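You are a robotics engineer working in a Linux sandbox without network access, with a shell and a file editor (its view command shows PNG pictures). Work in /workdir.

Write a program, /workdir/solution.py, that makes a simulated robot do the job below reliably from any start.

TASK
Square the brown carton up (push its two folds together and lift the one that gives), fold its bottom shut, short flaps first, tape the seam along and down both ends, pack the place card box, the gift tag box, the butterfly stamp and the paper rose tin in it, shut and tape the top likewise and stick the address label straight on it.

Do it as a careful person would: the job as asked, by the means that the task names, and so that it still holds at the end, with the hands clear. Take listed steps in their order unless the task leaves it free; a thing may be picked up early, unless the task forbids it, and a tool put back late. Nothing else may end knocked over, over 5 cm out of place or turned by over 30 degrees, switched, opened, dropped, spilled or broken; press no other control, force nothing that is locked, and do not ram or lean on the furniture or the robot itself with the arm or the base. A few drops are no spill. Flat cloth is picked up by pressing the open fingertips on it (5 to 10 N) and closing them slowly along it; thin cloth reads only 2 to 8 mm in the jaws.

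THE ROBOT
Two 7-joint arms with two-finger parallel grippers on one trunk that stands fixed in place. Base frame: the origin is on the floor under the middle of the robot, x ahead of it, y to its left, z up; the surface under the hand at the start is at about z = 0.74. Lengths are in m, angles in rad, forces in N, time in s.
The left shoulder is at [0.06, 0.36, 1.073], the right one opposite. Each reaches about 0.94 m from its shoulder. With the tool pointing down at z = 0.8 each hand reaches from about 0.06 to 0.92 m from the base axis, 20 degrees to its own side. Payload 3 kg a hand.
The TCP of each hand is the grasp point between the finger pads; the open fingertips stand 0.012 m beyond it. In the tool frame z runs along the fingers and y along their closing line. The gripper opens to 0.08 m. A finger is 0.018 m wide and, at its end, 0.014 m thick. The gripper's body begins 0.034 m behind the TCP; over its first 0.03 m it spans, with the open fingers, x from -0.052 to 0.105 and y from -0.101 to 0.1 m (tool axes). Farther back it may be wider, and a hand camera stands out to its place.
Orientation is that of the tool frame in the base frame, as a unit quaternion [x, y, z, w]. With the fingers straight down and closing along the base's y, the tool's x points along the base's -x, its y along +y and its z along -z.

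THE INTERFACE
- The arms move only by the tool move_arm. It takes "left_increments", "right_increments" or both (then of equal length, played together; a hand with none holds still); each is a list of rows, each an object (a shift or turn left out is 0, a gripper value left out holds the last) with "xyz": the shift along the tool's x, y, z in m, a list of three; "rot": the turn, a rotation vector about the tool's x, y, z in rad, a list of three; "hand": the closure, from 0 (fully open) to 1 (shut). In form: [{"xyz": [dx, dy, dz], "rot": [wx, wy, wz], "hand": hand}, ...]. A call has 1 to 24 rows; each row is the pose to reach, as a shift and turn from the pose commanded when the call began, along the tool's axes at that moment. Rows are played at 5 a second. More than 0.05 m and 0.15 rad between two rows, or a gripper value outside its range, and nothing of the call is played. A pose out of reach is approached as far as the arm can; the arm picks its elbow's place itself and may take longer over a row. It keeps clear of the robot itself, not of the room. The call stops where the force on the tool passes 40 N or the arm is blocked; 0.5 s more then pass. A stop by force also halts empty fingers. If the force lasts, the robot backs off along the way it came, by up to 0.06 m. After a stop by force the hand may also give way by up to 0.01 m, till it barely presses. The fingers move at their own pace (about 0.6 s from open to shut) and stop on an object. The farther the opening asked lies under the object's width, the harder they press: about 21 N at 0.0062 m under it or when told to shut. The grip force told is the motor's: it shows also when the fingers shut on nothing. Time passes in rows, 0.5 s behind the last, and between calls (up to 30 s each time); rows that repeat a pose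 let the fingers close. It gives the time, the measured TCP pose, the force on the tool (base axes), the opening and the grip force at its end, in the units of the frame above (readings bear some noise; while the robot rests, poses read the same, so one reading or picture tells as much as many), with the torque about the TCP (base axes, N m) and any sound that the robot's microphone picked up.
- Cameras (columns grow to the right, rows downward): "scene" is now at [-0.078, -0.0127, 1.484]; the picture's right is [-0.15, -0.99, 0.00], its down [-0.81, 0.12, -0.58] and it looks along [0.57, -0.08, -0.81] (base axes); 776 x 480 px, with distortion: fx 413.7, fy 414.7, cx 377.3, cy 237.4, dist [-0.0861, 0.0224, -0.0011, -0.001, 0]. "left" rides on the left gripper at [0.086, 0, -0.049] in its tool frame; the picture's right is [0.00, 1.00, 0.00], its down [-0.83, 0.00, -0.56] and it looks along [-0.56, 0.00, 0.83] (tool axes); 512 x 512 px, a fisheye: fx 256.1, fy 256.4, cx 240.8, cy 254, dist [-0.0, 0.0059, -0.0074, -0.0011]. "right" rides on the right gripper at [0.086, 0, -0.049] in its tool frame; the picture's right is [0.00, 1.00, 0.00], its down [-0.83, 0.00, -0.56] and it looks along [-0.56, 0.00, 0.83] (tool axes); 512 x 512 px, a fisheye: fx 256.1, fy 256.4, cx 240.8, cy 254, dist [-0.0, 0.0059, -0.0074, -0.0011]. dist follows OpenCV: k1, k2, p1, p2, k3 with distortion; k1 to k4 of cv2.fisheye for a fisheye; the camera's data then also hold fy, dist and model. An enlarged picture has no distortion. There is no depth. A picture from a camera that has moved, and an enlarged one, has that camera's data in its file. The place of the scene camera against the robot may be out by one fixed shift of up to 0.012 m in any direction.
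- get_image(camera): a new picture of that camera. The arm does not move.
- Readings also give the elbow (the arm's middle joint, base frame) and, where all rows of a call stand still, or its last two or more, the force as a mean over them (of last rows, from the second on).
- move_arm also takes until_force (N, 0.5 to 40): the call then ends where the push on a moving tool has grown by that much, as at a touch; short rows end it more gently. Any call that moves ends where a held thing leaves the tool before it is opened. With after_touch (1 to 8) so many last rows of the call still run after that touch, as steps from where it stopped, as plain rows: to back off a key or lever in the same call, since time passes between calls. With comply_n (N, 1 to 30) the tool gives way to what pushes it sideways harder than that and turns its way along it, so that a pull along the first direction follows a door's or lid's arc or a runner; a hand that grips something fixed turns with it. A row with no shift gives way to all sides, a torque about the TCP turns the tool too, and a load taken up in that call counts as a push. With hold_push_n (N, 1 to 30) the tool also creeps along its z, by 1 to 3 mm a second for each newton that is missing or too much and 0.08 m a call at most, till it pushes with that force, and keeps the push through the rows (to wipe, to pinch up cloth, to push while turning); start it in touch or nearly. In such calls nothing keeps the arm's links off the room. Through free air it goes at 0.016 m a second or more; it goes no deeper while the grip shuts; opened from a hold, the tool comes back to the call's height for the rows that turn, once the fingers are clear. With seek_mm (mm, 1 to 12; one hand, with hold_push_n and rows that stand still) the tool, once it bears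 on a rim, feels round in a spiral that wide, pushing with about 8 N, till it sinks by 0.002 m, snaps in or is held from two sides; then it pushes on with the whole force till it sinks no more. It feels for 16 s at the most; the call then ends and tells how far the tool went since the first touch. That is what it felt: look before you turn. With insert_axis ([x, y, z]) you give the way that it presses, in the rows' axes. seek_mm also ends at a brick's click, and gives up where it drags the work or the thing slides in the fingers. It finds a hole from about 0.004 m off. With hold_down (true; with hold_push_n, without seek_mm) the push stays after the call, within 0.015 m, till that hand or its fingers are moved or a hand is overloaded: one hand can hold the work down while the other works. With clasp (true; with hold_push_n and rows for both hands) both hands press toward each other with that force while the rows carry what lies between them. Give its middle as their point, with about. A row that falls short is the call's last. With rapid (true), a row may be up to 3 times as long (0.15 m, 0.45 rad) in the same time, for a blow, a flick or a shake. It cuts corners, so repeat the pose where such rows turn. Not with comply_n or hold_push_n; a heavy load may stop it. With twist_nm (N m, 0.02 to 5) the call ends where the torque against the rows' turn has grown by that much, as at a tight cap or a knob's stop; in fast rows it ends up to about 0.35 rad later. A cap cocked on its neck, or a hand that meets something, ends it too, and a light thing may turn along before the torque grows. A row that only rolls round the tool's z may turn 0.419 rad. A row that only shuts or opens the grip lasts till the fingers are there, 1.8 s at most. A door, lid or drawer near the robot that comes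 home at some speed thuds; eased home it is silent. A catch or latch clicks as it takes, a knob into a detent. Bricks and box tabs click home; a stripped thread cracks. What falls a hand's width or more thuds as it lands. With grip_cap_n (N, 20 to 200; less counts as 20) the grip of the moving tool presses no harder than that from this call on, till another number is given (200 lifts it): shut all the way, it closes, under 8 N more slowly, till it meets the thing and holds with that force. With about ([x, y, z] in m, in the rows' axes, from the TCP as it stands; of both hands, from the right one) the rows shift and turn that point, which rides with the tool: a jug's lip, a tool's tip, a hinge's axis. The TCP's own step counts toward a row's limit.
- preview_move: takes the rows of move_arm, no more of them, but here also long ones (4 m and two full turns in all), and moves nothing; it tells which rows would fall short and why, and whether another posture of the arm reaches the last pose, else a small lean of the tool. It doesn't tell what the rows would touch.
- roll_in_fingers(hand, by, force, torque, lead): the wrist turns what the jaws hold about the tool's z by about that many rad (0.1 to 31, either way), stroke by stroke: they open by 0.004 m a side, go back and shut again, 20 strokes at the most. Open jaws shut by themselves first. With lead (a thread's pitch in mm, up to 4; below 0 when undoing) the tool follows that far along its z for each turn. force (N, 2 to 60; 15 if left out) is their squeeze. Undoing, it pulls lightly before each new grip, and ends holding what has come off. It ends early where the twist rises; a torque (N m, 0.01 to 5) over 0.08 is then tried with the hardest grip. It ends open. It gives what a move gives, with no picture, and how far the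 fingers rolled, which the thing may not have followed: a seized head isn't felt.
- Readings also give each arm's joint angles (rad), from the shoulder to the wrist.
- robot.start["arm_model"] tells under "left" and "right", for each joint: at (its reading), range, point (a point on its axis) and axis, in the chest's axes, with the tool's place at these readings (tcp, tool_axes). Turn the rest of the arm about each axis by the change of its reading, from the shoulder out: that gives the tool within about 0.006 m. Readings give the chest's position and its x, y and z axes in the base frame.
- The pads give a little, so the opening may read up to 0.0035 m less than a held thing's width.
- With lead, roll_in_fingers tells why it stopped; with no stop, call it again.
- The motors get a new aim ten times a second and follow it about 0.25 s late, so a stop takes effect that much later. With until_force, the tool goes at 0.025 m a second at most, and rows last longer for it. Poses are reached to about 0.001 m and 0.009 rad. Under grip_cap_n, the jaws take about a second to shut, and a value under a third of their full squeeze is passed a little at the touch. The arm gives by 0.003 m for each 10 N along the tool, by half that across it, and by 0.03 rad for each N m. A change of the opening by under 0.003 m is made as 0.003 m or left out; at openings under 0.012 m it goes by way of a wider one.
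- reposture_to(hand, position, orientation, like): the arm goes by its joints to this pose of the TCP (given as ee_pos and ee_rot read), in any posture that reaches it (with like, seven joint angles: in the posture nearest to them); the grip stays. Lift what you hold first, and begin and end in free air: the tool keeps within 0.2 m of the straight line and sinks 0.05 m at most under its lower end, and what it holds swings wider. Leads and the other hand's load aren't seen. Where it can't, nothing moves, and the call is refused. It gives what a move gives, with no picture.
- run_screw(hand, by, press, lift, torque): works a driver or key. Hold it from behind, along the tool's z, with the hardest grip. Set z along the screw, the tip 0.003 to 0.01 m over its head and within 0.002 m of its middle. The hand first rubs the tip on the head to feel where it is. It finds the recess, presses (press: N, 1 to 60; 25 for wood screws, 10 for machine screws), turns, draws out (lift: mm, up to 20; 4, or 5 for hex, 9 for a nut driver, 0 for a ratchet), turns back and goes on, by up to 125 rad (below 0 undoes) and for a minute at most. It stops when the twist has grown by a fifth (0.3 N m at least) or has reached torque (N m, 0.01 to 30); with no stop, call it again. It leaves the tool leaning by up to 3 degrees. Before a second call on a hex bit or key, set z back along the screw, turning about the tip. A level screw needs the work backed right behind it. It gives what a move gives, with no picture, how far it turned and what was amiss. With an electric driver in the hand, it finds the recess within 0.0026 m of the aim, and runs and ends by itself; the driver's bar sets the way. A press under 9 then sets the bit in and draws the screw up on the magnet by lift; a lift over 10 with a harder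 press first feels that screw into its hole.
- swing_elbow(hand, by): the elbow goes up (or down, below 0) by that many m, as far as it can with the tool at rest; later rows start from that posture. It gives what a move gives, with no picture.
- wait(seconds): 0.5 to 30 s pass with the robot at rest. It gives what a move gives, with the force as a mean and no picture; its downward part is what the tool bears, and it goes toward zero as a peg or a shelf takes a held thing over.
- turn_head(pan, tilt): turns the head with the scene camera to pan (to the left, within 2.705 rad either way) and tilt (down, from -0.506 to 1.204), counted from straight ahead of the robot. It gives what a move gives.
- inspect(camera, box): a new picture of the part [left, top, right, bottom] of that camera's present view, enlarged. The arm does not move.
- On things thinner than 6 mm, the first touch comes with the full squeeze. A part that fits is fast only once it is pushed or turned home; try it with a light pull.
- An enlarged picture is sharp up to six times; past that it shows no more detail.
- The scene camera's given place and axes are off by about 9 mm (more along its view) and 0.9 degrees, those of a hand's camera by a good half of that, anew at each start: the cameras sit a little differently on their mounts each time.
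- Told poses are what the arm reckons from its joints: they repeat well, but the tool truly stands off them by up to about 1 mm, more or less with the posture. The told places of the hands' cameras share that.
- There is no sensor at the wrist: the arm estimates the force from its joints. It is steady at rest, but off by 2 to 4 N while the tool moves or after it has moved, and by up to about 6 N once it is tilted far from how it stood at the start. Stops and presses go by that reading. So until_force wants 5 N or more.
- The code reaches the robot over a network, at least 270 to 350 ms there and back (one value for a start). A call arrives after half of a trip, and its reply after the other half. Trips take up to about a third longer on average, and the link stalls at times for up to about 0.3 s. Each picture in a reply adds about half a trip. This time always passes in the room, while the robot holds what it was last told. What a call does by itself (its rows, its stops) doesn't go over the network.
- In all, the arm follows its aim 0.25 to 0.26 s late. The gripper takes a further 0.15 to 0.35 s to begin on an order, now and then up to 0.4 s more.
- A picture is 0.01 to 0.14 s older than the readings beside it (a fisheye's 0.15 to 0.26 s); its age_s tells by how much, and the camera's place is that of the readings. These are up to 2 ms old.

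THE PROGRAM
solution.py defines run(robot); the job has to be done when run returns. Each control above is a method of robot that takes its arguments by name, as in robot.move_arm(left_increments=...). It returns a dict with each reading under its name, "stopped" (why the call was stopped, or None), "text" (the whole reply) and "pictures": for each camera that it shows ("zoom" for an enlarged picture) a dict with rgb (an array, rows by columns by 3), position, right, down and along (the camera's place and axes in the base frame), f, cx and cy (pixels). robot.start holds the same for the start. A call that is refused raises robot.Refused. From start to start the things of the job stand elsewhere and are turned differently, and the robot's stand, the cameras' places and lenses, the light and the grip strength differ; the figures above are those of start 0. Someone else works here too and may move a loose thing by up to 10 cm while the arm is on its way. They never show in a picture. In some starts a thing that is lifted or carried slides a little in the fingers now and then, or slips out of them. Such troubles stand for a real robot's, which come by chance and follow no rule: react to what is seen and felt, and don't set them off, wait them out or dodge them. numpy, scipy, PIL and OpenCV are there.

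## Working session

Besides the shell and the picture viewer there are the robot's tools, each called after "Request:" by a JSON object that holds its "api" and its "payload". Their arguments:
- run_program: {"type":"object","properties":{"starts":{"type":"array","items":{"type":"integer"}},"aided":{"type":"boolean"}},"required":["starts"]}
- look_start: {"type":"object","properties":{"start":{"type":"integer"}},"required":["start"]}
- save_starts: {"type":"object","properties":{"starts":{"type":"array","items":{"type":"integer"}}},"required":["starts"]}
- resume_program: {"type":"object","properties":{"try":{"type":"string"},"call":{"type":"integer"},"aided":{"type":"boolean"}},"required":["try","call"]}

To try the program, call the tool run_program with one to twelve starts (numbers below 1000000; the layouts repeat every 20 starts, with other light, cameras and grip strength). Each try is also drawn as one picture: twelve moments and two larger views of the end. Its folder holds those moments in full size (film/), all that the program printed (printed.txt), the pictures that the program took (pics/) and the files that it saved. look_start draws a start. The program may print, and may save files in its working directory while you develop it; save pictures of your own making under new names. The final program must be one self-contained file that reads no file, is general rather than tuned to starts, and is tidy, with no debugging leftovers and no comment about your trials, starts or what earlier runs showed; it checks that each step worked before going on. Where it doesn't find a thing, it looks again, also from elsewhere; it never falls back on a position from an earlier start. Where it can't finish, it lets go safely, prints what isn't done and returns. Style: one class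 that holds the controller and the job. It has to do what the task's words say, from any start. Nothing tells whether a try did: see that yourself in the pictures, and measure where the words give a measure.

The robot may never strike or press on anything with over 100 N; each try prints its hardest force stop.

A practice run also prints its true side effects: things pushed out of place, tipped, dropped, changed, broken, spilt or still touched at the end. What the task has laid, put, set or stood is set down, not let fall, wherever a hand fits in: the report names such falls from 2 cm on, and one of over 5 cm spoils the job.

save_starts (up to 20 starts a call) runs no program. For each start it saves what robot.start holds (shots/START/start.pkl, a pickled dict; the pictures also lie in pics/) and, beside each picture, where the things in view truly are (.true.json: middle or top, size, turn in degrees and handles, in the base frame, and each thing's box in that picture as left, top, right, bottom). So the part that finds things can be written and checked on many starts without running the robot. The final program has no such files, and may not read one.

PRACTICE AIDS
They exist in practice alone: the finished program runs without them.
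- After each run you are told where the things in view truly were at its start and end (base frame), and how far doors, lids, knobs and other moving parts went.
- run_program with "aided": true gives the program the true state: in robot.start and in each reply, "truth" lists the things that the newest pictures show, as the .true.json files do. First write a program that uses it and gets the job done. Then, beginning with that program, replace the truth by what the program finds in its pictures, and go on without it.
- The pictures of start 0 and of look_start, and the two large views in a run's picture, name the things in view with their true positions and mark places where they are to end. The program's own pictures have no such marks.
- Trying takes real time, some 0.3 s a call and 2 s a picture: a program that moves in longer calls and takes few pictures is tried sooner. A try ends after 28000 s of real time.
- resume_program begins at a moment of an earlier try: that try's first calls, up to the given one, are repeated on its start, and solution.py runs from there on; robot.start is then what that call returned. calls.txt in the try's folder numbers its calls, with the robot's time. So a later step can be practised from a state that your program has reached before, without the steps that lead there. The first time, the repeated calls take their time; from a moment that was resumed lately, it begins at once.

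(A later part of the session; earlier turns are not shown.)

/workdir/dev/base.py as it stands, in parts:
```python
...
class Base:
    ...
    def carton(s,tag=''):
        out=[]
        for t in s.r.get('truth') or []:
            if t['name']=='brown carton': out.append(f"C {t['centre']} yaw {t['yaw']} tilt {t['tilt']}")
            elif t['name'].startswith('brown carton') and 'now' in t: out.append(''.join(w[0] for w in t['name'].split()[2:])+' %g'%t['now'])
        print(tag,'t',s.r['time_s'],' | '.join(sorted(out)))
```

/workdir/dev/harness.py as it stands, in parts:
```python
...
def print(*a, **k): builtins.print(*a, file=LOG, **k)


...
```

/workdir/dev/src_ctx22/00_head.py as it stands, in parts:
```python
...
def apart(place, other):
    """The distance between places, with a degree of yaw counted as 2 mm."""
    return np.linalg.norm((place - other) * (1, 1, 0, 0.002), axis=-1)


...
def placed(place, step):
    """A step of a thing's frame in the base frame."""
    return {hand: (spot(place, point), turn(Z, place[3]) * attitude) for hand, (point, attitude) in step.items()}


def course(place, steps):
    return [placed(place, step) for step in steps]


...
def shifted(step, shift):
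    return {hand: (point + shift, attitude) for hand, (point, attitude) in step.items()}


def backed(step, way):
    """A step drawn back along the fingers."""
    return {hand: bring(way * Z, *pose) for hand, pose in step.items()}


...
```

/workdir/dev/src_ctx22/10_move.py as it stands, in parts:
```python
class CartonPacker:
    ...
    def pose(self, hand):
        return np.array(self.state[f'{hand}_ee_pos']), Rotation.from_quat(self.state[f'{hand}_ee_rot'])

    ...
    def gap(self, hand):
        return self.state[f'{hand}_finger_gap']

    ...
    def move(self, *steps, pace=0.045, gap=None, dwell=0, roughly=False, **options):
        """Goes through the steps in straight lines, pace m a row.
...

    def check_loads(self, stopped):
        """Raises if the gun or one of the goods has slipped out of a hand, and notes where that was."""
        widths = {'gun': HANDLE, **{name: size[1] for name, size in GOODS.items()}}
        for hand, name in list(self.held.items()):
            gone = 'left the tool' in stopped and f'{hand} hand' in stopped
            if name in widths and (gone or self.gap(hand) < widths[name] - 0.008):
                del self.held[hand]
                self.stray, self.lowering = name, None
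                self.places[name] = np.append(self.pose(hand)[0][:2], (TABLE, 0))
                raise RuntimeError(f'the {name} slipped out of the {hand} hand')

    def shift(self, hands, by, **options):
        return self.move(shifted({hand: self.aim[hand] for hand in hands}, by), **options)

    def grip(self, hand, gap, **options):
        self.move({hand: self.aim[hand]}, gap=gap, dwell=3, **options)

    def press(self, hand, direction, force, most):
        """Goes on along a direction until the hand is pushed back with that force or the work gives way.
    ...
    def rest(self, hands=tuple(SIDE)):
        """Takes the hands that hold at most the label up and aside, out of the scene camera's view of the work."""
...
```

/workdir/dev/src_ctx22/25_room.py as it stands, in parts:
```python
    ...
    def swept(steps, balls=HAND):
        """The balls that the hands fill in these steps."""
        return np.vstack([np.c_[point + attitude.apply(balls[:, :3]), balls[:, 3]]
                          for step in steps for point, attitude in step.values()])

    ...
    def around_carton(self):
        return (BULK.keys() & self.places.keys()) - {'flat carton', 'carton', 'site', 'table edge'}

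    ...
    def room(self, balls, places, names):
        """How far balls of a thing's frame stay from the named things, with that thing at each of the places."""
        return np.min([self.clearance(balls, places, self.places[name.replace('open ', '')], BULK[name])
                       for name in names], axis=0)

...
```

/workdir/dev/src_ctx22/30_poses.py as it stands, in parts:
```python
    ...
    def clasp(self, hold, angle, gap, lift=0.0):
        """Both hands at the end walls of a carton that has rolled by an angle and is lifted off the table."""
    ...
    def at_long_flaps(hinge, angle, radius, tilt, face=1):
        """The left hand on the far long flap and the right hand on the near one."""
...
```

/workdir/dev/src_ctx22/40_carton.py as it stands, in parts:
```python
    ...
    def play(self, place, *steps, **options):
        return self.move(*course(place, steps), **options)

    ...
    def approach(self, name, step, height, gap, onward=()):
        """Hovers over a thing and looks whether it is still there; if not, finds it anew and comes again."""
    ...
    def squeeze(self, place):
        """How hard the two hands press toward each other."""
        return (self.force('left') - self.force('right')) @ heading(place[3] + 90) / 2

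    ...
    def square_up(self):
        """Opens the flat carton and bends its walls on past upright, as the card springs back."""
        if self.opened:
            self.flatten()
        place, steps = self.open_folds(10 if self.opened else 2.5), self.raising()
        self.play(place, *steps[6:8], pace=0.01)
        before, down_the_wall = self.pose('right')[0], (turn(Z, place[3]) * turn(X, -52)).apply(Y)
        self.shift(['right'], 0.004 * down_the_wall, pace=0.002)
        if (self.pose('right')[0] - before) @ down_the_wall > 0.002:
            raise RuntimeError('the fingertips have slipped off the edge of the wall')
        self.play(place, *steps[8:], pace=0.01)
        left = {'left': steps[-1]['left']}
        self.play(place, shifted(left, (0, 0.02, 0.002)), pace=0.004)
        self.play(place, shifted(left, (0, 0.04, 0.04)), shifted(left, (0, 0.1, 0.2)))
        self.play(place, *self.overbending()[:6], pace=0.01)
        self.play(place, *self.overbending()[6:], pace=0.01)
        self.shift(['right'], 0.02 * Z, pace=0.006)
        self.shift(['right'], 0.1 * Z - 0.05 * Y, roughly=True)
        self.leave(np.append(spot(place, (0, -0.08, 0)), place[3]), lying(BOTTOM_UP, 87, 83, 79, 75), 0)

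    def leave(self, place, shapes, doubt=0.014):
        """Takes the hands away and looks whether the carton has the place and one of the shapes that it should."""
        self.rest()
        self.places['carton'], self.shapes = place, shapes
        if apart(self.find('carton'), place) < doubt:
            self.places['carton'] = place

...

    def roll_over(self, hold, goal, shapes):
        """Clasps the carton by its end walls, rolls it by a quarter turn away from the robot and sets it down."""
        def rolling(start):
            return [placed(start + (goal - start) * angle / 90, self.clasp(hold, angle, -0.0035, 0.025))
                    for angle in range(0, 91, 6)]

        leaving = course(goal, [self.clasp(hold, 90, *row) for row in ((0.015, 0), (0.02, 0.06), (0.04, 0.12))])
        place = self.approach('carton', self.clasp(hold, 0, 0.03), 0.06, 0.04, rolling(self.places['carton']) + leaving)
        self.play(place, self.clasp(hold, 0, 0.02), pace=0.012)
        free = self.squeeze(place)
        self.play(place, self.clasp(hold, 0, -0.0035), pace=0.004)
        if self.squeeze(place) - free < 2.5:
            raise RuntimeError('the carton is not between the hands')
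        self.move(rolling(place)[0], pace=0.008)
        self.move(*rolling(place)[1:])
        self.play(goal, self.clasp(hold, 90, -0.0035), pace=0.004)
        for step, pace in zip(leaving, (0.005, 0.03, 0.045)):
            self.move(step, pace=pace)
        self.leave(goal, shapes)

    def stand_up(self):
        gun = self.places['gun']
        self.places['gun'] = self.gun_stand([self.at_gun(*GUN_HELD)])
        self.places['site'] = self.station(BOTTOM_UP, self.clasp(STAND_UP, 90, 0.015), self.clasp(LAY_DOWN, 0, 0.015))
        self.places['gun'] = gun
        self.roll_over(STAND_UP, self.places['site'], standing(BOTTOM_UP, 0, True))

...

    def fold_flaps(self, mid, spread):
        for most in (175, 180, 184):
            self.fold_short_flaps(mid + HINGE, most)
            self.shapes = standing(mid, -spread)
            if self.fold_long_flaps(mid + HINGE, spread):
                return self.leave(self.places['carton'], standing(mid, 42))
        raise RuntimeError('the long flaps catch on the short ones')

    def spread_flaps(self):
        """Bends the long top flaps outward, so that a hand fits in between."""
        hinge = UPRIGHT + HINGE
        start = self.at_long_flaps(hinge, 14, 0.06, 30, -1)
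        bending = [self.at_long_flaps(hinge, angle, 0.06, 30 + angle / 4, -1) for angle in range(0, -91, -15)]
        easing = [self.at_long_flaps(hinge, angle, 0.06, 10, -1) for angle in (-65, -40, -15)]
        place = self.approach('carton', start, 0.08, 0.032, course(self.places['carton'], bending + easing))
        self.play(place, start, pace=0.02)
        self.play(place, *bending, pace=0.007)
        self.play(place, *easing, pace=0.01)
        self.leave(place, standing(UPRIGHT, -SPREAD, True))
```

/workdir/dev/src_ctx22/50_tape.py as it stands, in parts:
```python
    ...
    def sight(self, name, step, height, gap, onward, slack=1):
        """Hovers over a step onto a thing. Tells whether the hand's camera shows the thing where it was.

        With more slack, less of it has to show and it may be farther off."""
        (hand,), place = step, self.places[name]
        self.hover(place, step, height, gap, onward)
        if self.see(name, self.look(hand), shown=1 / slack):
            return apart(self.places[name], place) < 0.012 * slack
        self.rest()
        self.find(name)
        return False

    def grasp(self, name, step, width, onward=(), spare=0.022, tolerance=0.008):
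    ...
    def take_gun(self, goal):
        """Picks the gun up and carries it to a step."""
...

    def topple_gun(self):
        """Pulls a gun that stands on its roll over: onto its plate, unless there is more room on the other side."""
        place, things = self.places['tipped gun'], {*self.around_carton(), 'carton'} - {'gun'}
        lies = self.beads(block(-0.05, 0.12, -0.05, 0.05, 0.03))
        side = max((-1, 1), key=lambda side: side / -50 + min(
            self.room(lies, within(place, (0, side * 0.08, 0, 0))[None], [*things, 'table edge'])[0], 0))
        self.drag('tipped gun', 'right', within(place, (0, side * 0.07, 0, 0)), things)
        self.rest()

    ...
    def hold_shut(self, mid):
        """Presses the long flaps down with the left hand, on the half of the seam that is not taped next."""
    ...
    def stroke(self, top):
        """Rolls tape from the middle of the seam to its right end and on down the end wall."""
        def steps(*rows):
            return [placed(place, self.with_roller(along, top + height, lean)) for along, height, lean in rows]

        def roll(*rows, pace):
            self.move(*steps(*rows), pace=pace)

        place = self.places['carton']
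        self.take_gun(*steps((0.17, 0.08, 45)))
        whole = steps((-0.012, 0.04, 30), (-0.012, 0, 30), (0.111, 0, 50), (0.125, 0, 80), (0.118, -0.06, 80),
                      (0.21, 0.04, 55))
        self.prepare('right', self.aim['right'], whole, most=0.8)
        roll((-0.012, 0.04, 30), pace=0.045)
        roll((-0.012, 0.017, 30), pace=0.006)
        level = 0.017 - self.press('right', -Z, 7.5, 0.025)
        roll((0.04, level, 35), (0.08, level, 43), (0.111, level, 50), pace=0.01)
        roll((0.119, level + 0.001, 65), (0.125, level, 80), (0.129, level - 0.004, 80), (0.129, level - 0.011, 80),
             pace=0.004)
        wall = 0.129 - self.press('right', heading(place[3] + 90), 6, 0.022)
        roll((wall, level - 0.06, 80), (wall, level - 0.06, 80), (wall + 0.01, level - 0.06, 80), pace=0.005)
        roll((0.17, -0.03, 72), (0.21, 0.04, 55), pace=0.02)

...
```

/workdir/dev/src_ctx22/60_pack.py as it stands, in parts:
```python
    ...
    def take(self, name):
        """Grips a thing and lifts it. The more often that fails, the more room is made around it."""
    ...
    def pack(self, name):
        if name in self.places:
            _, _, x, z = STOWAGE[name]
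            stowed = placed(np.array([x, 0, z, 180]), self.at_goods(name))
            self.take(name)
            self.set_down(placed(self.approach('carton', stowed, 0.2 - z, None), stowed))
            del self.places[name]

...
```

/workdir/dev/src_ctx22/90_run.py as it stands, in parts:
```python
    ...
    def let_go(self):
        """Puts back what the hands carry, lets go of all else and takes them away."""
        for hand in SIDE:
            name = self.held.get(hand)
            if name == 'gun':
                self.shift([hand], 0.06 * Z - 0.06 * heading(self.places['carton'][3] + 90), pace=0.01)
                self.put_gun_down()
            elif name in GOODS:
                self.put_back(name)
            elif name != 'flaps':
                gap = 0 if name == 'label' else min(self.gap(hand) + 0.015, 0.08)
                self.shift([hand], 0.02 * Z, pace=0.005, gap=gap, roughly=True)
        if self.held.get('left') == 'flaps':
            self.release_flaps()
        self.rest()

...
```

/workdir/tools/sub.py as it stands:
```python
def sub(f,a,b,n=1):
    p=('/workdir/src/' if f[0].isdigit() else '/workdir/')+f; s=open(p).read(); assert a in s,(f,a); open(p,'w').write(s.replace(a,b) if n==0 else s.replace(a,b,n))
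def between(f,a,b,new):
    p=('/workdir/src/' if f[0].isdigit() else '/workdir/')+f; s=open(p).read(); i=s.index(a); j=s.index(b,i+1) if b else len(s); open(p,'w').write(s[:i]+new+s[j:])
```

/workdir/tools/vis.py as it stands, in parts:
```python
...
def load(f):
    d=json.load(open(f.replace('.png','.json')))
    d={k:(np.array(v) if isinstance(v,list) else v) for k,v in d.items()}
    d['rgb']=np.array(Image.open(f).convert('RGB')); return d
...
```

```bash
cd /workdir; python3 - <<'EOF'
import glob,re,pickle,numpy as np
np.set_printoptions(precision=2,suppress=True,linewidth=200)
for d in sorted(glob.glob('runs/*_start*')):
    r=int(d[5:8])
    if r<78: continue
    for f in glob.glob(d+'/**/log.txt',recursive=True):
        T=open(f).read().split('\n')
        looks=sorted((int(re.findall(r'_(\d+)\.pkl',p)[0]),p) for p in glob.glob(d+'/**/look_f*_*.pkl',recursive=True))
        for i,l in enumerate(T):
            if 'gun slipped' in l and 'letting' not in l:
                call=pos=None
                for m in T[max(0,i-6):i]:
                    if m.startswith('TROUBLE at'): call=int(m.split()[3]); st=re.sub(r"[\[\]',]|:\d+",'',m).split()[6:]
                    if m.startswith('TROUBLE right'): pos=np.array(re.findall(r'\[(.*?)\]',m)[0].split(),float)
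                nxt=[p for c,p in looks if call and call<c<call+25]
                if not nxt or pos is None or pos[2]<0.86: continue
                p,places,truth,*_=pickle.load(open(nxt[0],'rb')); t=truth.get('red parcel tape gun'); e=places['table edge'][0]
                print(d[5:], 'tcp x-edge %.2f y %.2f z %.2f'%(pos[0]-e,pos[1]-places['site'][1],pos[2]-.74), 'site-edge %.2f'%(places['site'][0]-e), 'landed',np.array(t['centre'][:2])-pos[:2], 'x-edge %.2f z %.2f'%(t['centre'][0]-e,t['centre'][2]), 'yaw',t['yaw'], [s for s in st if s not in('<lambda>','move','check_loads','tape_half')][-1:])
EOF
```

```text
079_start24 tcp x-edge 0.15 y -0.37 z 0.19 site-edge 0.14 landed [ 0.04 -0.02] x-edge 0.19 z 0.77 yaw 9.0 ['take_gun']
079_start30 tcp x-edge 0.14 y -0.28 z 0.36 site-edge 0.20 landed [ 0.04 -0.05] x-edge 0.18 z 0.81 yaw -13.0 ['take_gun']
080_start33 tcp x-edge 0.14 y -0.33 z 0.27 site-edge 0.24 landed [-0.04  0.09] x-edge 0.11 z 0.77 yaw 56.0 ['roll']
081_start42 tcp x-edge 0.13 y -0.33 z 0.26 site-edge 0.14 landed [ 0.07 -0.03] x-edge 0.19 z 0.81 yaw 3.0 ['take_gun']
091_start100 tcp x-edge 0.15 y -0.28 z 0.32 site-edge 0.19 landed [-0.07  0.1 ] x-edge 0.08 z 0.79 yaw 7.0 ['take_gun']
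092_start110 tcp x-edge 0.16 y -0.33 z 0.26 site-edge 0.23 landed [ 0.03 -0.03] x-edge 0.19 z 0.81 yaw -12.0 ['take_gun']
096_start160 tcp x-edge 0.17 y -0.27 z 0.41 site-edge 0.24 landed [ 0.13 -0.09] x-edge 0.30 z 0.81 yaw -14.0 ['grip']
096_start160 tcp x-edge 0.16 y -0.26 z 0.39 site-edge 0.24 landed [ 0.14 -0.11] x-edge 0.30 z 0.81 yaw -13.0 ['grip']
096_start160 tcp x-edge 0.21 y -0.26 z 0.38 site-edge 0.24 landed [ 0.09 -0.1 ] x-edge 0.30 z 0.81 yaw -12.0 ['grip']
096_start160 tcp x-edge 0.25 y -0.24 z 0.41 site-edge 0.24 landed [ 0.05 -0.12] x-edge 0.30 z 0.81 yaw -12.0 ['grip']
096_start160 tcp x-edge 0.26 y -0.26 z 0.36 site-edge 0.24 landed [-0.06  0.01] x-edge 0.20 z 0.77 yaw -33.0 ['grip']
096_start161 tcp x-edge 0.20 y -0.28 z 0.34 site-edge 0.28 landed [-0.01 -0.01] x-edge 0.20 z 0.81 yaw 0.0 ['grip']
096_start161 tcp x-edge 0.21 y -0.27 z 0.26 site-edge 0.28 landed [ 0.05 -0.04] x-edge 0.26 z 0.77 yaw 0.0 ['grip']
096_start161 tcp x-edge 0.21 y -0.25 z 0.39 site-edge 0.28 landed [ 0.02 -0.04] x-edge 0.22 z 0.81 yaw -6.0 ['grip']
096_start161 tcp x-edge 0.20 y -0.30 z 0.20 site-edge 0.28 landed [0.03 0.01] x-edge 0.23 z 0.77 yaw -6.0 ['grip']
096_start161 tcp x-edge 0.20 y -0.28 z 0.24 site-edge 0.28 landed [ 0.01 -0.02] x-edge 0.21 z 0.77 yaw -10.0 ['grip']
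096_start162 tcp x-edge 0.12 y -0.33 z 0.26 site-edge 0.14 landed [ 0.07 -0.03] x-edge 0.19 z 0.77 yaw 3.0 ['grip']
096_start162 tcp x-edge 0.14 y -0.36 z 0.20 site-edge 0.14 landed [ 0.05 -0.  ] x-edge 0.19 z 0.77 yaw 2.0 ['grip']
096_start162 tcp x-edge 0.08 y -0.27 z 0.41 site-edge 0.14 landed [ 0.11 -0.1 ] x-edge 0.19 z 0.81 yaw 2.0 ['grip']
096_start163 tcp x-edge 0.13 y -0.32 z 0.28 site-edge 0.14 landed [ 0.15 -0.11] x-edge 0.28 z 0.77 yaw -114.0 ['grip']
096_start163 tcp x-edge 0.16 y -0.34 z 0.24 site-edge 0.14 landed [ 0.07 -0.02] x-edge 0.23 z 0.77 yaw 10.0 ['grip']
096_start163 tcp x-edge 0.08 y -0.27 z 0.41 site-edge 0.14 landed [ 0.16 -0.07] x-edge 0.24 z 0.81 yaw 16.0 ['grip']
096_start164 tcp x-edge 0.08 y -0.26 z 0.41 site-edge 0.14 landed [ 0.12 -0.08] x-edge 0.20 z 0.79 yaw 4.0 ['grip']
096_start165 tcp x-edge 0.21 y -0.25 z 0.22 site-edge 0.16 landed [0.07 0.04] x-edge 0.27 z 0.77 yaw 14.0 ['grip']
096_start165 tcp x-edge 0.19 y -0.25 z 0.24 site-edge 0.16 landed [ 0.11 -0.03] x-edge 0.30 z 0.77 yaw 5.0 ['grip']
096_start165 tcp x-edge 0.12 y -0.27 z 0.39 site-edge 0.16 landed [0.2  0.02] x-edge 0.31 z 0.81 yaw 11.0 ['grip']
096_start165 tcp x-edge 0.12 y -0.26 z 0.39 site-edge 0.16 landed [0.22 0.07] x-edge 0.33 z 0.81 yaw 23.0 ['grip']
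096_start165 tcp x-edge -0.05 y -0.19 z 0.41 site-edge 0.16 landed [ 0.4 -0. ] x-edge 0.34 z 0.81 yaw 22.0 ['grip']
096_start166 tcp x-edge 0.08 y -0.27 z 0.41 site-edge 0.14 landed [ 0.11 -0.09] x-edge 0.19 z 0.81 yaw 0.0 ['grip']
096_start167 tcp x-edge 0.13 y -0.33 z 0.28 site-edge 0.17 landed [ 0.07 -0.05] x-edge 0.20 z 0.77 yaw 44.0 ['grip']
109_start236 tcp x-edge 0.17 y -0.30 z 0.32 site-edge 0.24 landed [ 0.01 -0.04] x-edge 0.18 z 0.81 yaw -5.0 ['take_gun']
110_start241 tcp x-edge 0.18 y -0.38 z 0.16 site-edge 0.22 landed [0.03 0.01] x-edge 0.20 z 0.77 yaw 6.0 ['carry']
112_start241 tcp x-edge 0.20 y -0.28 z 0.35 site-edge 0.28 landed [-0.01 -0.02] x-edge 0.20 z 0.81 yaw 1.0 ['grip']
112_start245 tcp x-edge 0.22 y -0.25 z 0.20 site-edge 0.16 landed [0.06 0.01] x-edge 0.28 z 0.77 yaw 10.0 ['grip']
112_start245 tcp x-edge 0.14 y -0.26 z 0.34 site-edge 0.16 landed [-0.08 -0.06] x-edge 0.05 z 0.77 yaw 21.0 ['grip']
112_start245 tcp x-edge 0.21 y -0.25 z 0.22 site-edge 0.16 landed [0.08 0.  ] x-edge 0.29 z 0.77 yaw 14.0 ['grip']
112_start245 tcp x-edge 0.24 y -0.27 z 0.20 site-edge 0.16 landed [0.07 0.01] x-edge 0.31 z 0.77 yaw 12.0 ['grip']
112_start245 tcp x-edge 0.11 y -0.27 z 0.39 site-edge 0.16 landed [0.21 0.01] x-edge 0.32 z 0.81 yaw 13.0 ['grip']
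112_start250 tcp x-edge 0.17 y -0.27 z 0.41 site-edge 0.23 landed [ 0.02 -0.09] x-edge 0.19 z 0.81 yaw -12.0 ['grip']
112_start250 tcp x-edge 0.16 y -0.32 z 0.27 site-edge 0.23 landed [ 0.   -0.04] x-edge 0.16 z 0.77 yaw -9.0 ['grip']
112_start250 tcp x-edge 0.15 y -0.32 z 0.29 site-edge 0.23 landed [ 0.01 -0.05] x-edge 0.16 z 0.81 yaw -8.0 ['grip']
112_start250 tcp x-edge 0.16 y -0.29 z 0.37 site-edge 0.23 landed [ 0.   -0.08] x-edge 0.16 z 0.81 yaw -8.0 ['grip']
112_start250 tcp x-edge 0.15 y -0.33 z 0.27 site-edge 0.23 landed [ 0.02 -0.08] x-edge 0.17 z 0.77 yaw 23.0 ['grip']
112_start252 tcp x-edge 0.19 y -0.28 z 0.35 site-edge 0.26 landed [-0.01 -0.03] x-edge 0.18 z 0.81 yaw 9.0 ['grip']
112_start256 tcp x-edge 0.18 y -0.27 z 0.41 site-edge 0.24 landed [-0.   -0.07] x-edge 0.17 z 0.81 yaw -6.0 ['grip']
112_start256 tcp x-edge 0.18 y -0.27 z 0.41 site-edge 0.24 landed [ 0.01 -0.06] x-edge 0.19 z 0.81 yaw -5.0 ['grip']
```

```bash
cd /workdir; python3 - <<'EOF'
exec(open('/workdir/tools/sub.py').read())
import inspect; print(open('/workdir/tools/sub.py').read())
EOF
```

```text
def sub(f,a,b,n=1):
    p=('/workdir/src/' if f[0].isdigit() else '/workdir/')+f; s=open(p).read(); assert a in s,(f,a); open(p,'w').write(s.replace(a,b) if n==0 else s.replace(a,b,n))
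def between(f,a,b,new):
    p=('/workdir/src/' if f[0].isdigit() else '/workdir/')+f; s=open(p).read(); i=s.index(a); j=s.index(b,i+1) if b else len(s); open(p,'w').write(s[:i]+new+s[j:])
```

```bash
cd /workdir; python3 - <<'EOF'
exec(open('/workdir/tools/sub.py').read())
sub('40_carton.py', "self.play(place, shifted(left, (0, 0.02, 0.002)), pace=0.004)\n",
    "self.play(place, shifted(left, (0, 0.02, 0.002)), pace=0.004, until_force=30)  # the fold drops off with a jolt\n")
between('40_carton.py', '    def roll_over(', '    def stand_up(', '''    def roll_over(self, hold, goal, shapes, angle=90, lift=0.025):
        """Clasps the carton by its end walls, lifts it, rolls it by an angle away from the robot and sets it down."""
        def rolling(start):
            return [placed(start + (goal - start) * share, self.clasp(hold, angle * share, -0.0035, lift))
                    for share in np.linspace(0, 1, 16)]

        leaving = course(goal, [self.clasp(hold, angle, *row) for row in ((0.015, 0), (0.02, 0.06), (0.04, 0.12))])
        place = self.approach('carton', self.clasp(hold, 0, 0.03), 0.06, 0.04, rolling(self.places['carton']) + leaving)
        self.play(place, self.clasp(hold, 0, 0.02), pace=0.012)
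        free = self.squeeze(place)
        self.play(place, self.clasp(hold, 0, -0.0035), pace=0.004)
        if self.squeeze(place) - free < 2.5:
            raise RuntimeError('the carton is not between the hands')
        self.move(rolling(place)[0], pace=0.008)
        self.move(*rolling(place)[1:])
        self.play(goal, self.clasp(hold, angle, -0.0035), pace=0.004)
        for step, pace in zip(leaving, (0.005, 0.03, 0.045)):
            self.move(step, pace=pace)
        self.leave(goal, shapes)

    def fetch(self, mid):
        """Slides the standing carton back if it has been moved off its site and the hands have room at its ends."""
        hold, place, site = ((0, 0, -mid, 0), (0, HINGE), 0), self.places['carton'], self.places['site']
        hands = self.swept([self.clasp(hold, 0, 0.02)])
        if apart(place, site) > 0.025 and self.room(hands, np.array([place, site]), self.around_carton()).min() > 0:
            self.rest()
            self.roll_over(hold, site, self.shapes, 0, 0)

''')
sub('40_carton.py', '''    def fold_flaps(self, mid, spread):
        for most''', '''    def fold_flaps(self, mid, spread):
        self.fetch(mid)
        for most''')
sub('40_carton.py', '''        hinge = UPRIGHT + HINGE
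        start = self.at_long_flaps(hinge, 14''', '''        self.fetch(UPRIGHT)
        hinge = UPRIGHT + HINGE
        start = self.at_long_flaps(hinge, 14''')
sub('60_pack.py', '''            self.take(name)
''', '''            self.fetch(UPRIGHT)
            self.take(name)
''')
sub('50_tape.py', '''            self.rest()
            self.hold_shut(mid)
''', '''            self.rest()
            self.fetch(mid)
            self.hold_shut(mid)
''')
sub('50_tape.py', '''        self.take_gun(*steps((0.17, 0.08, 45)))
''', '''        self.take_gun(shifted(*steps((0.17, 0.08, 45)), 0.07 * X))  # well in from the table's edge
''')
between('10_move.py', '    def check_loads(', '    def shift(', '''    def check_loads(self, stopped):
        """Raises if the gun or one of the goods has slipped in or out of a hand, and notes where that was."""
        widths = {'gun': HANDLE, **{name: size[1] for name, size in GOODS.items()}}
        for hand, name in list(self.held.items()):
            gone = 'left the tool' in stopped and f'{hand} hand' in stopped
            if name == 'gun' and self.gap(hand) > HANDLE + 0.006:
                self.held[hand] = 'wedged gun'
                raise RuntimeError('the gun has slipped askew in the fingers')
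            if name in widths and (gone or self.gap(hand) < widths[name] - 0.008):
                self.lose(hand, name)
                raise RuntimeError(f'the {name} slipped out of the {hand} hand')

    def lose(self, hand, name):
        del self.held[hand]
        self.stray, self.lowering = name, None
        self.places[name] = np.append(self.pose(hand)[0][:2], (TABLE, 0))

''')
sub('50_tape.py', '''    def topple_gun(self):
''', '''    def ground_gun(self):
        """Lowers a gun that sits too badly in the fingers to be carried onto the table beside the carton."""
        self.shift(['right'], (0.05, -0.03, 0), pace=0.005, until_force=12)
        self.shift(['right'], (TABLE + 0.11 - self.aim['right'][0][2]) * Z, pace=0.005, until_force=12)
        self.lose('right', 'gun')
        self.grip('right', 0.08)
        self.move(backed({'right': self.aim['right']}, 0.06), pace=0.02, roughly=True)

    def topple_gun(self):
''')
sub('90_run.py', '''            elif name in GOODS:
''', '''            elif name == 'wedged gun':
                self.ground_gun()
            elif name in GOODS:
''')
EOF
python3 tools/build.py 0 1; awk 'length>120' src/*.py
```

```text
(no output)
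```

Request:
{"api": "run_program", "payload": {"starts": [312,315,310], "aided": true}}

```text
start 312: the program ran to its end; ended at 39 s after 20 calls; force stops 0; side effects: none; picture: runs/140_start312/film.png
truly, at the start (base frame, m): brown carton middle [0.487, 0.25, 0.742], turned -83.0 degrees; place card box middle [0.551, 0.504, 0.762], turned 99.0 degrees; brown carton inside top [0.443, 0.245, 0.818], turned -83.0 degrees; gift tag box middle [0.534, 0.597, 0.76], turned 99.0 degrees; butterfly stamp middle [0.681, 0.524, 0.759], turned 104.0 degrees; paper rose tin middle [0.667, 0.617, 0.762], turned 99.0 degrees; address label middle [0.476, -0.317, 0.815], turned -105.0 degrees; brown carton back bottom flap middle [0.416, 0.091, 0.751], turned to 0.0 degrees (shut 90.0, open 0.0); order board middle [0.605, 0.56, 0.743], turned 99.0 degrees; brown carton back wall middle [0.505, 0.101, 0.751], turned to 178.0 degrees (shut 90.0, open 0.0); red parcel tape gun middle [0.477, -0.132, 0.769], turned 10.0 degrees; brown carton left wall middle [0.483, 0.285, 0.748], turned to 2.0 degrees (shut 90.0, open 0.0); brown carton left bottom flap middle [0.399, 0.275, 0.748], turned to 0.0 degrees (shut 90.0, open 0.0); brown carton back top flap middle [0.593, 0.111, 0.751], turned to 0.0 degrees (shut 90.0, open 0.0); brown carton left top flap middle [0.568, 0.295, 0.748], turned to 0.0 degrees (shut 90.0, open 0.0); brown carton front bottom flap middle [0.399, 0.24, 0.742], turned to 0.0 degrees (shut 90.0, open 0.0)
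truly, at the end (base frame, m): brown carton middle [0.487, 0.25, 0.742], turned -83.0 degrees; place card box middle [0.551, 0.504, 0.762], turned 99.0 degrees; brown carton inside top [0.443, 0.245, 0.818], turned -83.0 degrees; gift tag box middle [0.534, 0.597, 0.76], turned 99.0 degrees; butterfly stamp middle [0.681, 0.524, 0.759], turned 104.0 degrees; paper rose tin middle [0.667, 0.617, 0.762], turned 99.0 degrees; address label middle [0.476, -0.317, 0.815], turned -105.0 degrees; label feeder middle [0.502, -0.323, 0.777], turned -105.0 degrees; brown carton left top flap middle [0.568, 0.295, 0.748], turned to 0.0 degrees (shut 90.0, open 0.0); brown carton front top flap middle [0.576, 0.26, 0.742], turned to 0.0 degrees (shut 90.0, open 0.0); brown carton left wall middle [0.483, 0.285, 0.748], turned to 2.0 degrees (shut 90.0, open 0.0); order board middle [0.605, 0.56, 0.743], turned 99.0 degrees; tea towel middle [0.745, -0.586, 0.756], its own corners [[0.72, -0.513, 0.741], [0.617, -0.609, 0.741], [0.862, -0.639, 0.744], [0.793, -0.471, 0.742]], 28% lying open; brown carton left bottom flap middle [0.399, 0.275, 0.748], turned to 0.0 degrees (shut 90.0, open 0.0); brown carton front bottom flap middle [0.399, 0.24, 0.742], turned to 0.0 degrees (shut 90.0, open 0.0); red parcel tape gun middle [0.477, -0.132, 0.769], turned 10.0 degrees
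truly, parts that move: brown carton back bottom flap turns from 90 (shut) to 0 (open) degrees: 0 at the start, 0 to 0 on the way, 0 at the end; brown carton back wall turns from 90 (shut) to 0 (open) degrees: 178 at the start, 178 to 178 on the way, 178 at the end; brown carton left wall turns from 90 (shut) to 0 (open) degrees: 2 at the start, 2 to 2 on the way, 2 at the end; brown carton left bottom flap turns from 90 (shut) to 0 (open) degrees: 0 at the start, 0 to 0 on the way, 0 at the end; brown carton back top flap turns from 90 (shut) to 0 (open) degrees: 0 at the start, 0 to 0 on the way, 0 at the end; brown carton left top flap turns from 90 (shut) to 0 (open) degrees: 0 at the start, 0 to 0 on the way, 0 at the end; brown carton front bottom flap turns from 90 (shut) to 0 (open) degrees: 0 at the start, 0 to 0 on the way, 0 at the end; brown carton front top flap turns from 90 (shut) to 0 (open) degrees: 0 at the start, 0 to 0 on the way, 0 at the end

start 315: the program ran to its end; ended at 31 s after 19 calls; force stops 0; side effects: none; picture: runs/140_start315/film.png
truly, at the start (base frame, m): brown carton middle [0.49, 0.012, 0.742], turned -77.0 degrees; place card box middle [0.546, 0.298, 0.762], turned 94.0 degrees; brown carton inside top [0.447, 0.001, 0.818], turned -77.0 degrees; gift tag box middle [0.537, 0.391, 0.76], turned 94.0 degrees; butterfly stamp middle [0.677, 0.306, 0.759], turned 99.0 degrees; paper rose tin middle [0.672, 0.4, 0.762], turned 94.0 degrees; address label middle [0.538, -0.516, 0.815], turned -81.0 degrees; order board middle [0.605, 0.348, 0.743], turned 94.0 degrees; carton leaflet middle [0.76, -0.045, 0.873], turned -87.0 degrees; brown carton back top flap middle [0.611, -0.114, 0.751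], turned to -0.0 degrees (shut 90.0, open 0.0); brown carton back wall middle [0.525, -0.134, 0.751], turned to 178.0 degrees (shut 90.0, open 0.0); brown carton left top flap middle [0.565, 0.065, 0.748], turned to 0.0 degrees (shut 90.0, open 0.0); brown carton left wall middle [0.482, 0.046, 0.748], turned to 2.0 degrees (shut 90.0, open 0.0); brown carton back bottom flap middle [0.438, -0.155, 0.751], turned to 0.0 degrees (shut 90.0, open 0.0); red parcel tape gun middle [0.56, -0.345, 0.769], turned -3.0 degrees; brown carton front top flap middle [0.577, 0.032, 0.742], turned to 0.0 degrees (shut 90.0, open 0.0)
truly, at the end (base frame, m): brown carton middle [0.49, 0.012, 0.742], turned -77.0 degrees; place card box middle [0.546, 0.298, 0.762], turned 94.0 degrees; brown carton inside top [0.447, 0.001, 0.818], turned -77.0 degrees; gift tag box middle [0.537, 0.391, 0.76], turned 94.0 degrees; butterfly stamp middle [0.677, 0.306, 0.759], turned 99.0 degrees; paper rose tin middle [0.672, 0.4, 0.762], turned 94.0 degrees; address label middle [0.538, -0.516, 0.815], turned -81.0 degrees; red parcel tape gun middle [0.56, -0.345, 0.769], turned -3.0 degrees; label feeder middle [0.563, -0.512, 0.777], turned -81.0 degrees; order board middle [0.605, 0.348, 0.743], turned 94.0 degrees; brown carton right wall middle [0.533, -0.169, 0.744], turned to 2.0 degrees (shut 90.0, open 0.0); brown carton right top flap middle [0.616, -0.149, 0.744], turned to -0.0 degrees (shut 90.0, open 0.0); brown carton right bottom flap middle [0.45, -0.188, 0.744], turned to -0.0 degrees (shut 90.0, open 0.0); brown carton back wall middle [0.525, -0.134, 0.751], turned to 178.0 degrees (shut 90.0, open 0.0); brown carton back top flap middle [0.611, -0.114, 0.751], turned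 to -0.0 degrees (shut 90.0, open 0.0); brown carton back bottom flap middle [0.438, -0.155, 0.751], turned to 0.0 degrees (shut 90.0, open 0.0)
truly, parts that move: brown carton back top flap turns from 90 (shut) to 0 (open) degrees: -0 at the start, -0 to -0 on the way, -0 at the end; brown carton back wall turns from 90 (shut) to 0 (open) degrees: 178 at the start, 178 to 178 on the way, 178 at the end; brown carton left top flap turns from 90 (shut) to 0 (open) degrees: 0 at the start, 0 to 0 on the way, 0 at the end; brown carton left wall turns from 90 (shut) to 0 (open) degrees: 2 at the start, 2 to 2 on the way, 2 at the end; brown carton back bottom flap turns from 90 (shut) to 0 (open) degrees: 0 at the start, 0 to 0 on the way, 0 at the end; brown carton front top flap turns from 90 (shut) to 0 (open) degrees: 0 at the start, 0 to 0 on the way, 0 at the end; brown carton right wall turns from 90 (shut) to 0 (open) degrees: 2 at the start, 2 to 2 on the way, 2 at the end; brown carton right top flap turns from 90 (shut) to 0 (open) degrees: -0 at the start, -0 to -0 on the way, -0 at the end

start 310: the program ran to its end; ended at 36 s after 20 calls; force stops 0; side effects: none; picture: runs/140_start310/film.png
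truly, at the start (base frame, m): brown carton middle [0.439, 0.207, 0.742], turned -79.0 degrees; place card box middle [0.638, 0.53, 0.762], turned -140.0 degrees; brown carton inside top [0.395, 0.198, 0.818], turned -79.0 degrees; gift tag box middle [0.568, 0.467, 0.76], turned -140.0 degrees; butterfly stamp middle [0.553, 0.631, 0.759], turned -135.0 degrees; paper rose tin middle [0.481, 0.571, 0.762], turned -140.0 degrees; address label middle [0.406, -0.306, 0.815], turned -82.0 degrees; brown carton back wall middle [0.468, 0.06, 0.751], turned to 178.0 degrees (shut 90.0, open 0.0); brown carton back top flap middle [0.555, 0.078, 0.751], turned to -0.0 degrees (shut 90.0, open 0.0); brown carton back bottom flap middle [0.381, 0.043, 0.751], turned to 0.0 degrees (shut 90.0, open 0.0); red parcel tape gun middle [0.414, -0.124, 0.769], turned -12.0 degrees; carton leaflet middle [0.705, 0.156, 0.873], turned -89.0 degrees; order board middle [0.562, 0.547, 0.743], turned -140.0 degrees; brown carton front top flap middle [0.526, 0.225, 0.742], turned to 0.0 degrees (shut 90.0, open 0.0); brown carton left wall middle [0.432, 0.242, 0.748], turned to 2.0 degrees (shut 90.0, open 0.0); brown carton front bottom flap middle [0.352, 0.19, 0.742], turned to 0.0 degrees (shut 90.0, open 0.0)
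truly, at the end (base frame, m): brown carton middle [0.439, 0.207, 0.742], turned -79.0 degrees; place card box middle [0.638, 0.53, 0.762], turned -140.0 degrees; brown carton inside top [0.395, 0.198, 0.818], turned -79.0 degrees; gift tag box middle [0.568, 0.467, 0.76], turned -140.0 degrees; butterfly stamp middle [0.553, 0.631, 0.759], turned -135.0 degrees; paper rose tin middle [0.481, 0.571, 0.762], turned -140.0 degrees; address label middle [0.406, -0.306, 0.815], turned -82.0 degrees; label feeder middle [0.432, -0.302, 0.777], turned -82.0 degrees; carton leaflet middle [0.705, 0.156, 0.873], turned -89.0 degrees; order board middle [0.562, 0.547, 0.743], turned -140.0 degrees; brown carton left top flap middle [0.515, 0.258, 0.748], turned to 0.0 degrees (shut 90.0, open 0.0); tea towel middle [0.695, -0.585, 0.756], its own corners [[0.67, -0.513, 0.741], [0.567, -0.609, 0.741], [0.812, -0.639, 0.744], [0.743, -0.47, 0.742]], 28% lying open; brown carton front top flap middle [0.526, 0.225, 0.742], turned to 0.0 degrees (shut 90.0, open 0.0); brown carton left wall middle [0.432, 0.242, 0.748], turned to 2.0 degrees (shut 90.0, open 0.0); red parcel tape gun middle [0.414, -0.124, 0.769], turned -12.0 degrees
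truly, parts that move: brown carton back wall turns from 90 (shut) to 0 (open) degrees: 178 at the start, 178 to 178 on the way, 178 at the end; brown carton back top flap turns from 90 (shut) to 0 (open) degrees: -0 at the start, -0 to -0 on the way, -0 at the end; brown carton back bottom flap turns from 90 (shut) to 0 (open) degrees: 0 at the start, 0 to 0 on the way, 0 at the end; brown carton front top flap turns from 90 (shut) to 0 (open) degrees: 0 at the start, 0 to 0 on the way, 0 at the end; brown carton left wall turns from 90 (shut) to 0 (open) degrees: 2 at the start, 2 to 2 on the way, 2 at the end; brown carton front bottom flap turns from 90 (shut) to 0 (open) degrees: 0 at the start, 0 to 0 on the way, 0 at the end; brown carton left top flap turns from 90 (shut) to 0 (open) degrees: 0 at the start, 0 to 0 on the way, 0 at the end; brown carton right bottom flap turns from 90 (shut) to 0 (open) degrees: -0 at the start, -0 to -0 on the way, -0 at the end
```

```bash
cd /workdir; ls runs | tail -8; ls dev | tail -30; diff -r src dev/src_ctx22 | head -200
```

```text
135_start328
136_start312
137_start326
138_start326
139_start326
140_start310
140_start312
140_start315
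src_ctx15
src_ctx16
src_ctx17
src_ctx18
src_ctx21
src_ctx22
src_ctx9
via.py
x1.py
x2.py
x3.py
x30.py
x31.py
x32.py
x33.py
x34.py
x35.py
x36.py
x37.py
x38.py
x39.py
x4.py
x40.py
x41.py
x42.py
x43.py
x44.py
x45.py
x46.py
x5.py
diff -r src/10_move.py dev/src_ctx22/10_move.py
86c86
<         """Raises if the gun or one of the goods has slipped in or out of a hand, and notes where that was."""
---
>         """Raises if the gun or one of the goods has slipped out of a hand, and notes where that was."""
90,92d89
<             if name == 'gun' and self.gap(hand) > HANDLE + 0.006:
<                 self.held[hand] = 'wedged gun'
<                 raise RuntimeError('the gun has slipped askew in the fingers')
94c91,93
<                 self.lose(hand, name)
---
>                 del self.held[hand]
>                 self.stray, self.lowering = name, None
>                 self.places[name] = np.append(self.pose(hand)[0][:2], (TABLE, 0))
96,100d94
< 
<     def lose(self, hand, name):
<         del self.held[hand]
<         self.stray, self.lowering = name, None
<         self.places[name] = np.append(self.pose(hand)[0][:2], (TABLE, 0))
diff -r src/40_carton.py dev/src_ctx22/40_carton.py
135c135
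<         self.play(place, shifted(left, (0, 0.02, 0.002)), pace=0.004, until_force=30)  # the fold drops off with a jolt
---
>         self.play(place, shifted(left, (0, 0.02, 0.002)), pace=0.004)
169,170c169,170
<     def roll_over(self, hold, goal, shapes, angle=90, lift=0.025):
<         """Clasps the carton by its end walls, lifts it, rolls it by an angle away from the robot and sets it down."""
---
>     def roll_over(self, hold, goal, shapes):
>         """Clasps the carton by its end walls, rolls it by a quarter turn away from the robot and sets it down."""
172,173c172,173
<             return [placed(start + (goal - start) * share, self.clasp(hold, angle * share, -0.0035, lift))
<                     for share in np.linspace(0, 1, 16)]
---
>             return [placed(start + (goal - start) * angle / 90, self.clasp(hold, angle, -0.0035, 0.025))
>                     for angle in range(0, 91, 6)]
175c175
<         leaving = course(goal, [self.clasp(hold, angle, *row) for row in ((0.015, 0), (0.02, 0.06), (0.04, 0.12))])
---
>         leaving = course(goal, [self.clasp(hold, 90, *row) for row in ((0.015, 0), (0.02, 0.06), (0.04, 0.12))])
184c184
<         self.play(goal, self.clasp(hold, angle, -0.0035), pace=0.004)
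---
>         self.play(goal, self.clasp(hold, 90, -0.0035), pace=0.004)
189,196d188
<     def fetch(self, mid):
<         """Slides the standing carton back if it has been moved off its site and the hands have room at its ends."""
<         hold, place, site = ((0, 0, -mid, 0), (0, HINGE), 0), self.places['carton'], self.places['site']
<         hands = self.swept([self.clasp(hold, 0, 0.02)])
<         if apart(place, site) > 0.025 and self.room(hands, np.array([place, site]), self.around_carton()).min() > 0:
<             self.rest()
<             self.roll_over(hold, site, self.shapes, 0, 0)
< 
268d259
<         self.fetch(mid)
278d268
<         self.fetch(UPRIGHT)
diff -r src/50_tape.py dev/src_ctx22/50_tape.py
134,141d133
<     def ground_gun(self):
<         """Lowers a gun that sits too badly in the fingers to be carried onto the table beside the carton."""
<         self.shift(['right'], (0.05, -0.03, 0), pace=0.005, until_force=12)
<         self.shift(['right'], (TABLE + 0.11 - self.aim['right'][0][2]) * Z, pace=0.005, until_force=12)
<         self.lose('right', 'gun')
<         self.grip('right', 0.08)
<         self.move(backed({'right': self.aim['right']}, 0.06), pace=0.02, roughly=True)
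< 
233c225
<         self.take_gun(shifted(*steps((0.17, 0.08, 45)), 0.07 * X))  # well in from the table's edge
---
>         self.take_gun(*steps((0.17, 0.08, 45)))
267d258
<             self.fetch(mid)
diff -r src/60_pack.py dev/src_ctx22/60_pack.py
56d55
<             self.fetch(UPRIGHT)
diff -r src/90_run.py dev/src_ctx22/90_run.py
24,25d23
<             elif name == 'wedged gun':
<                 self.ground_gun()
```

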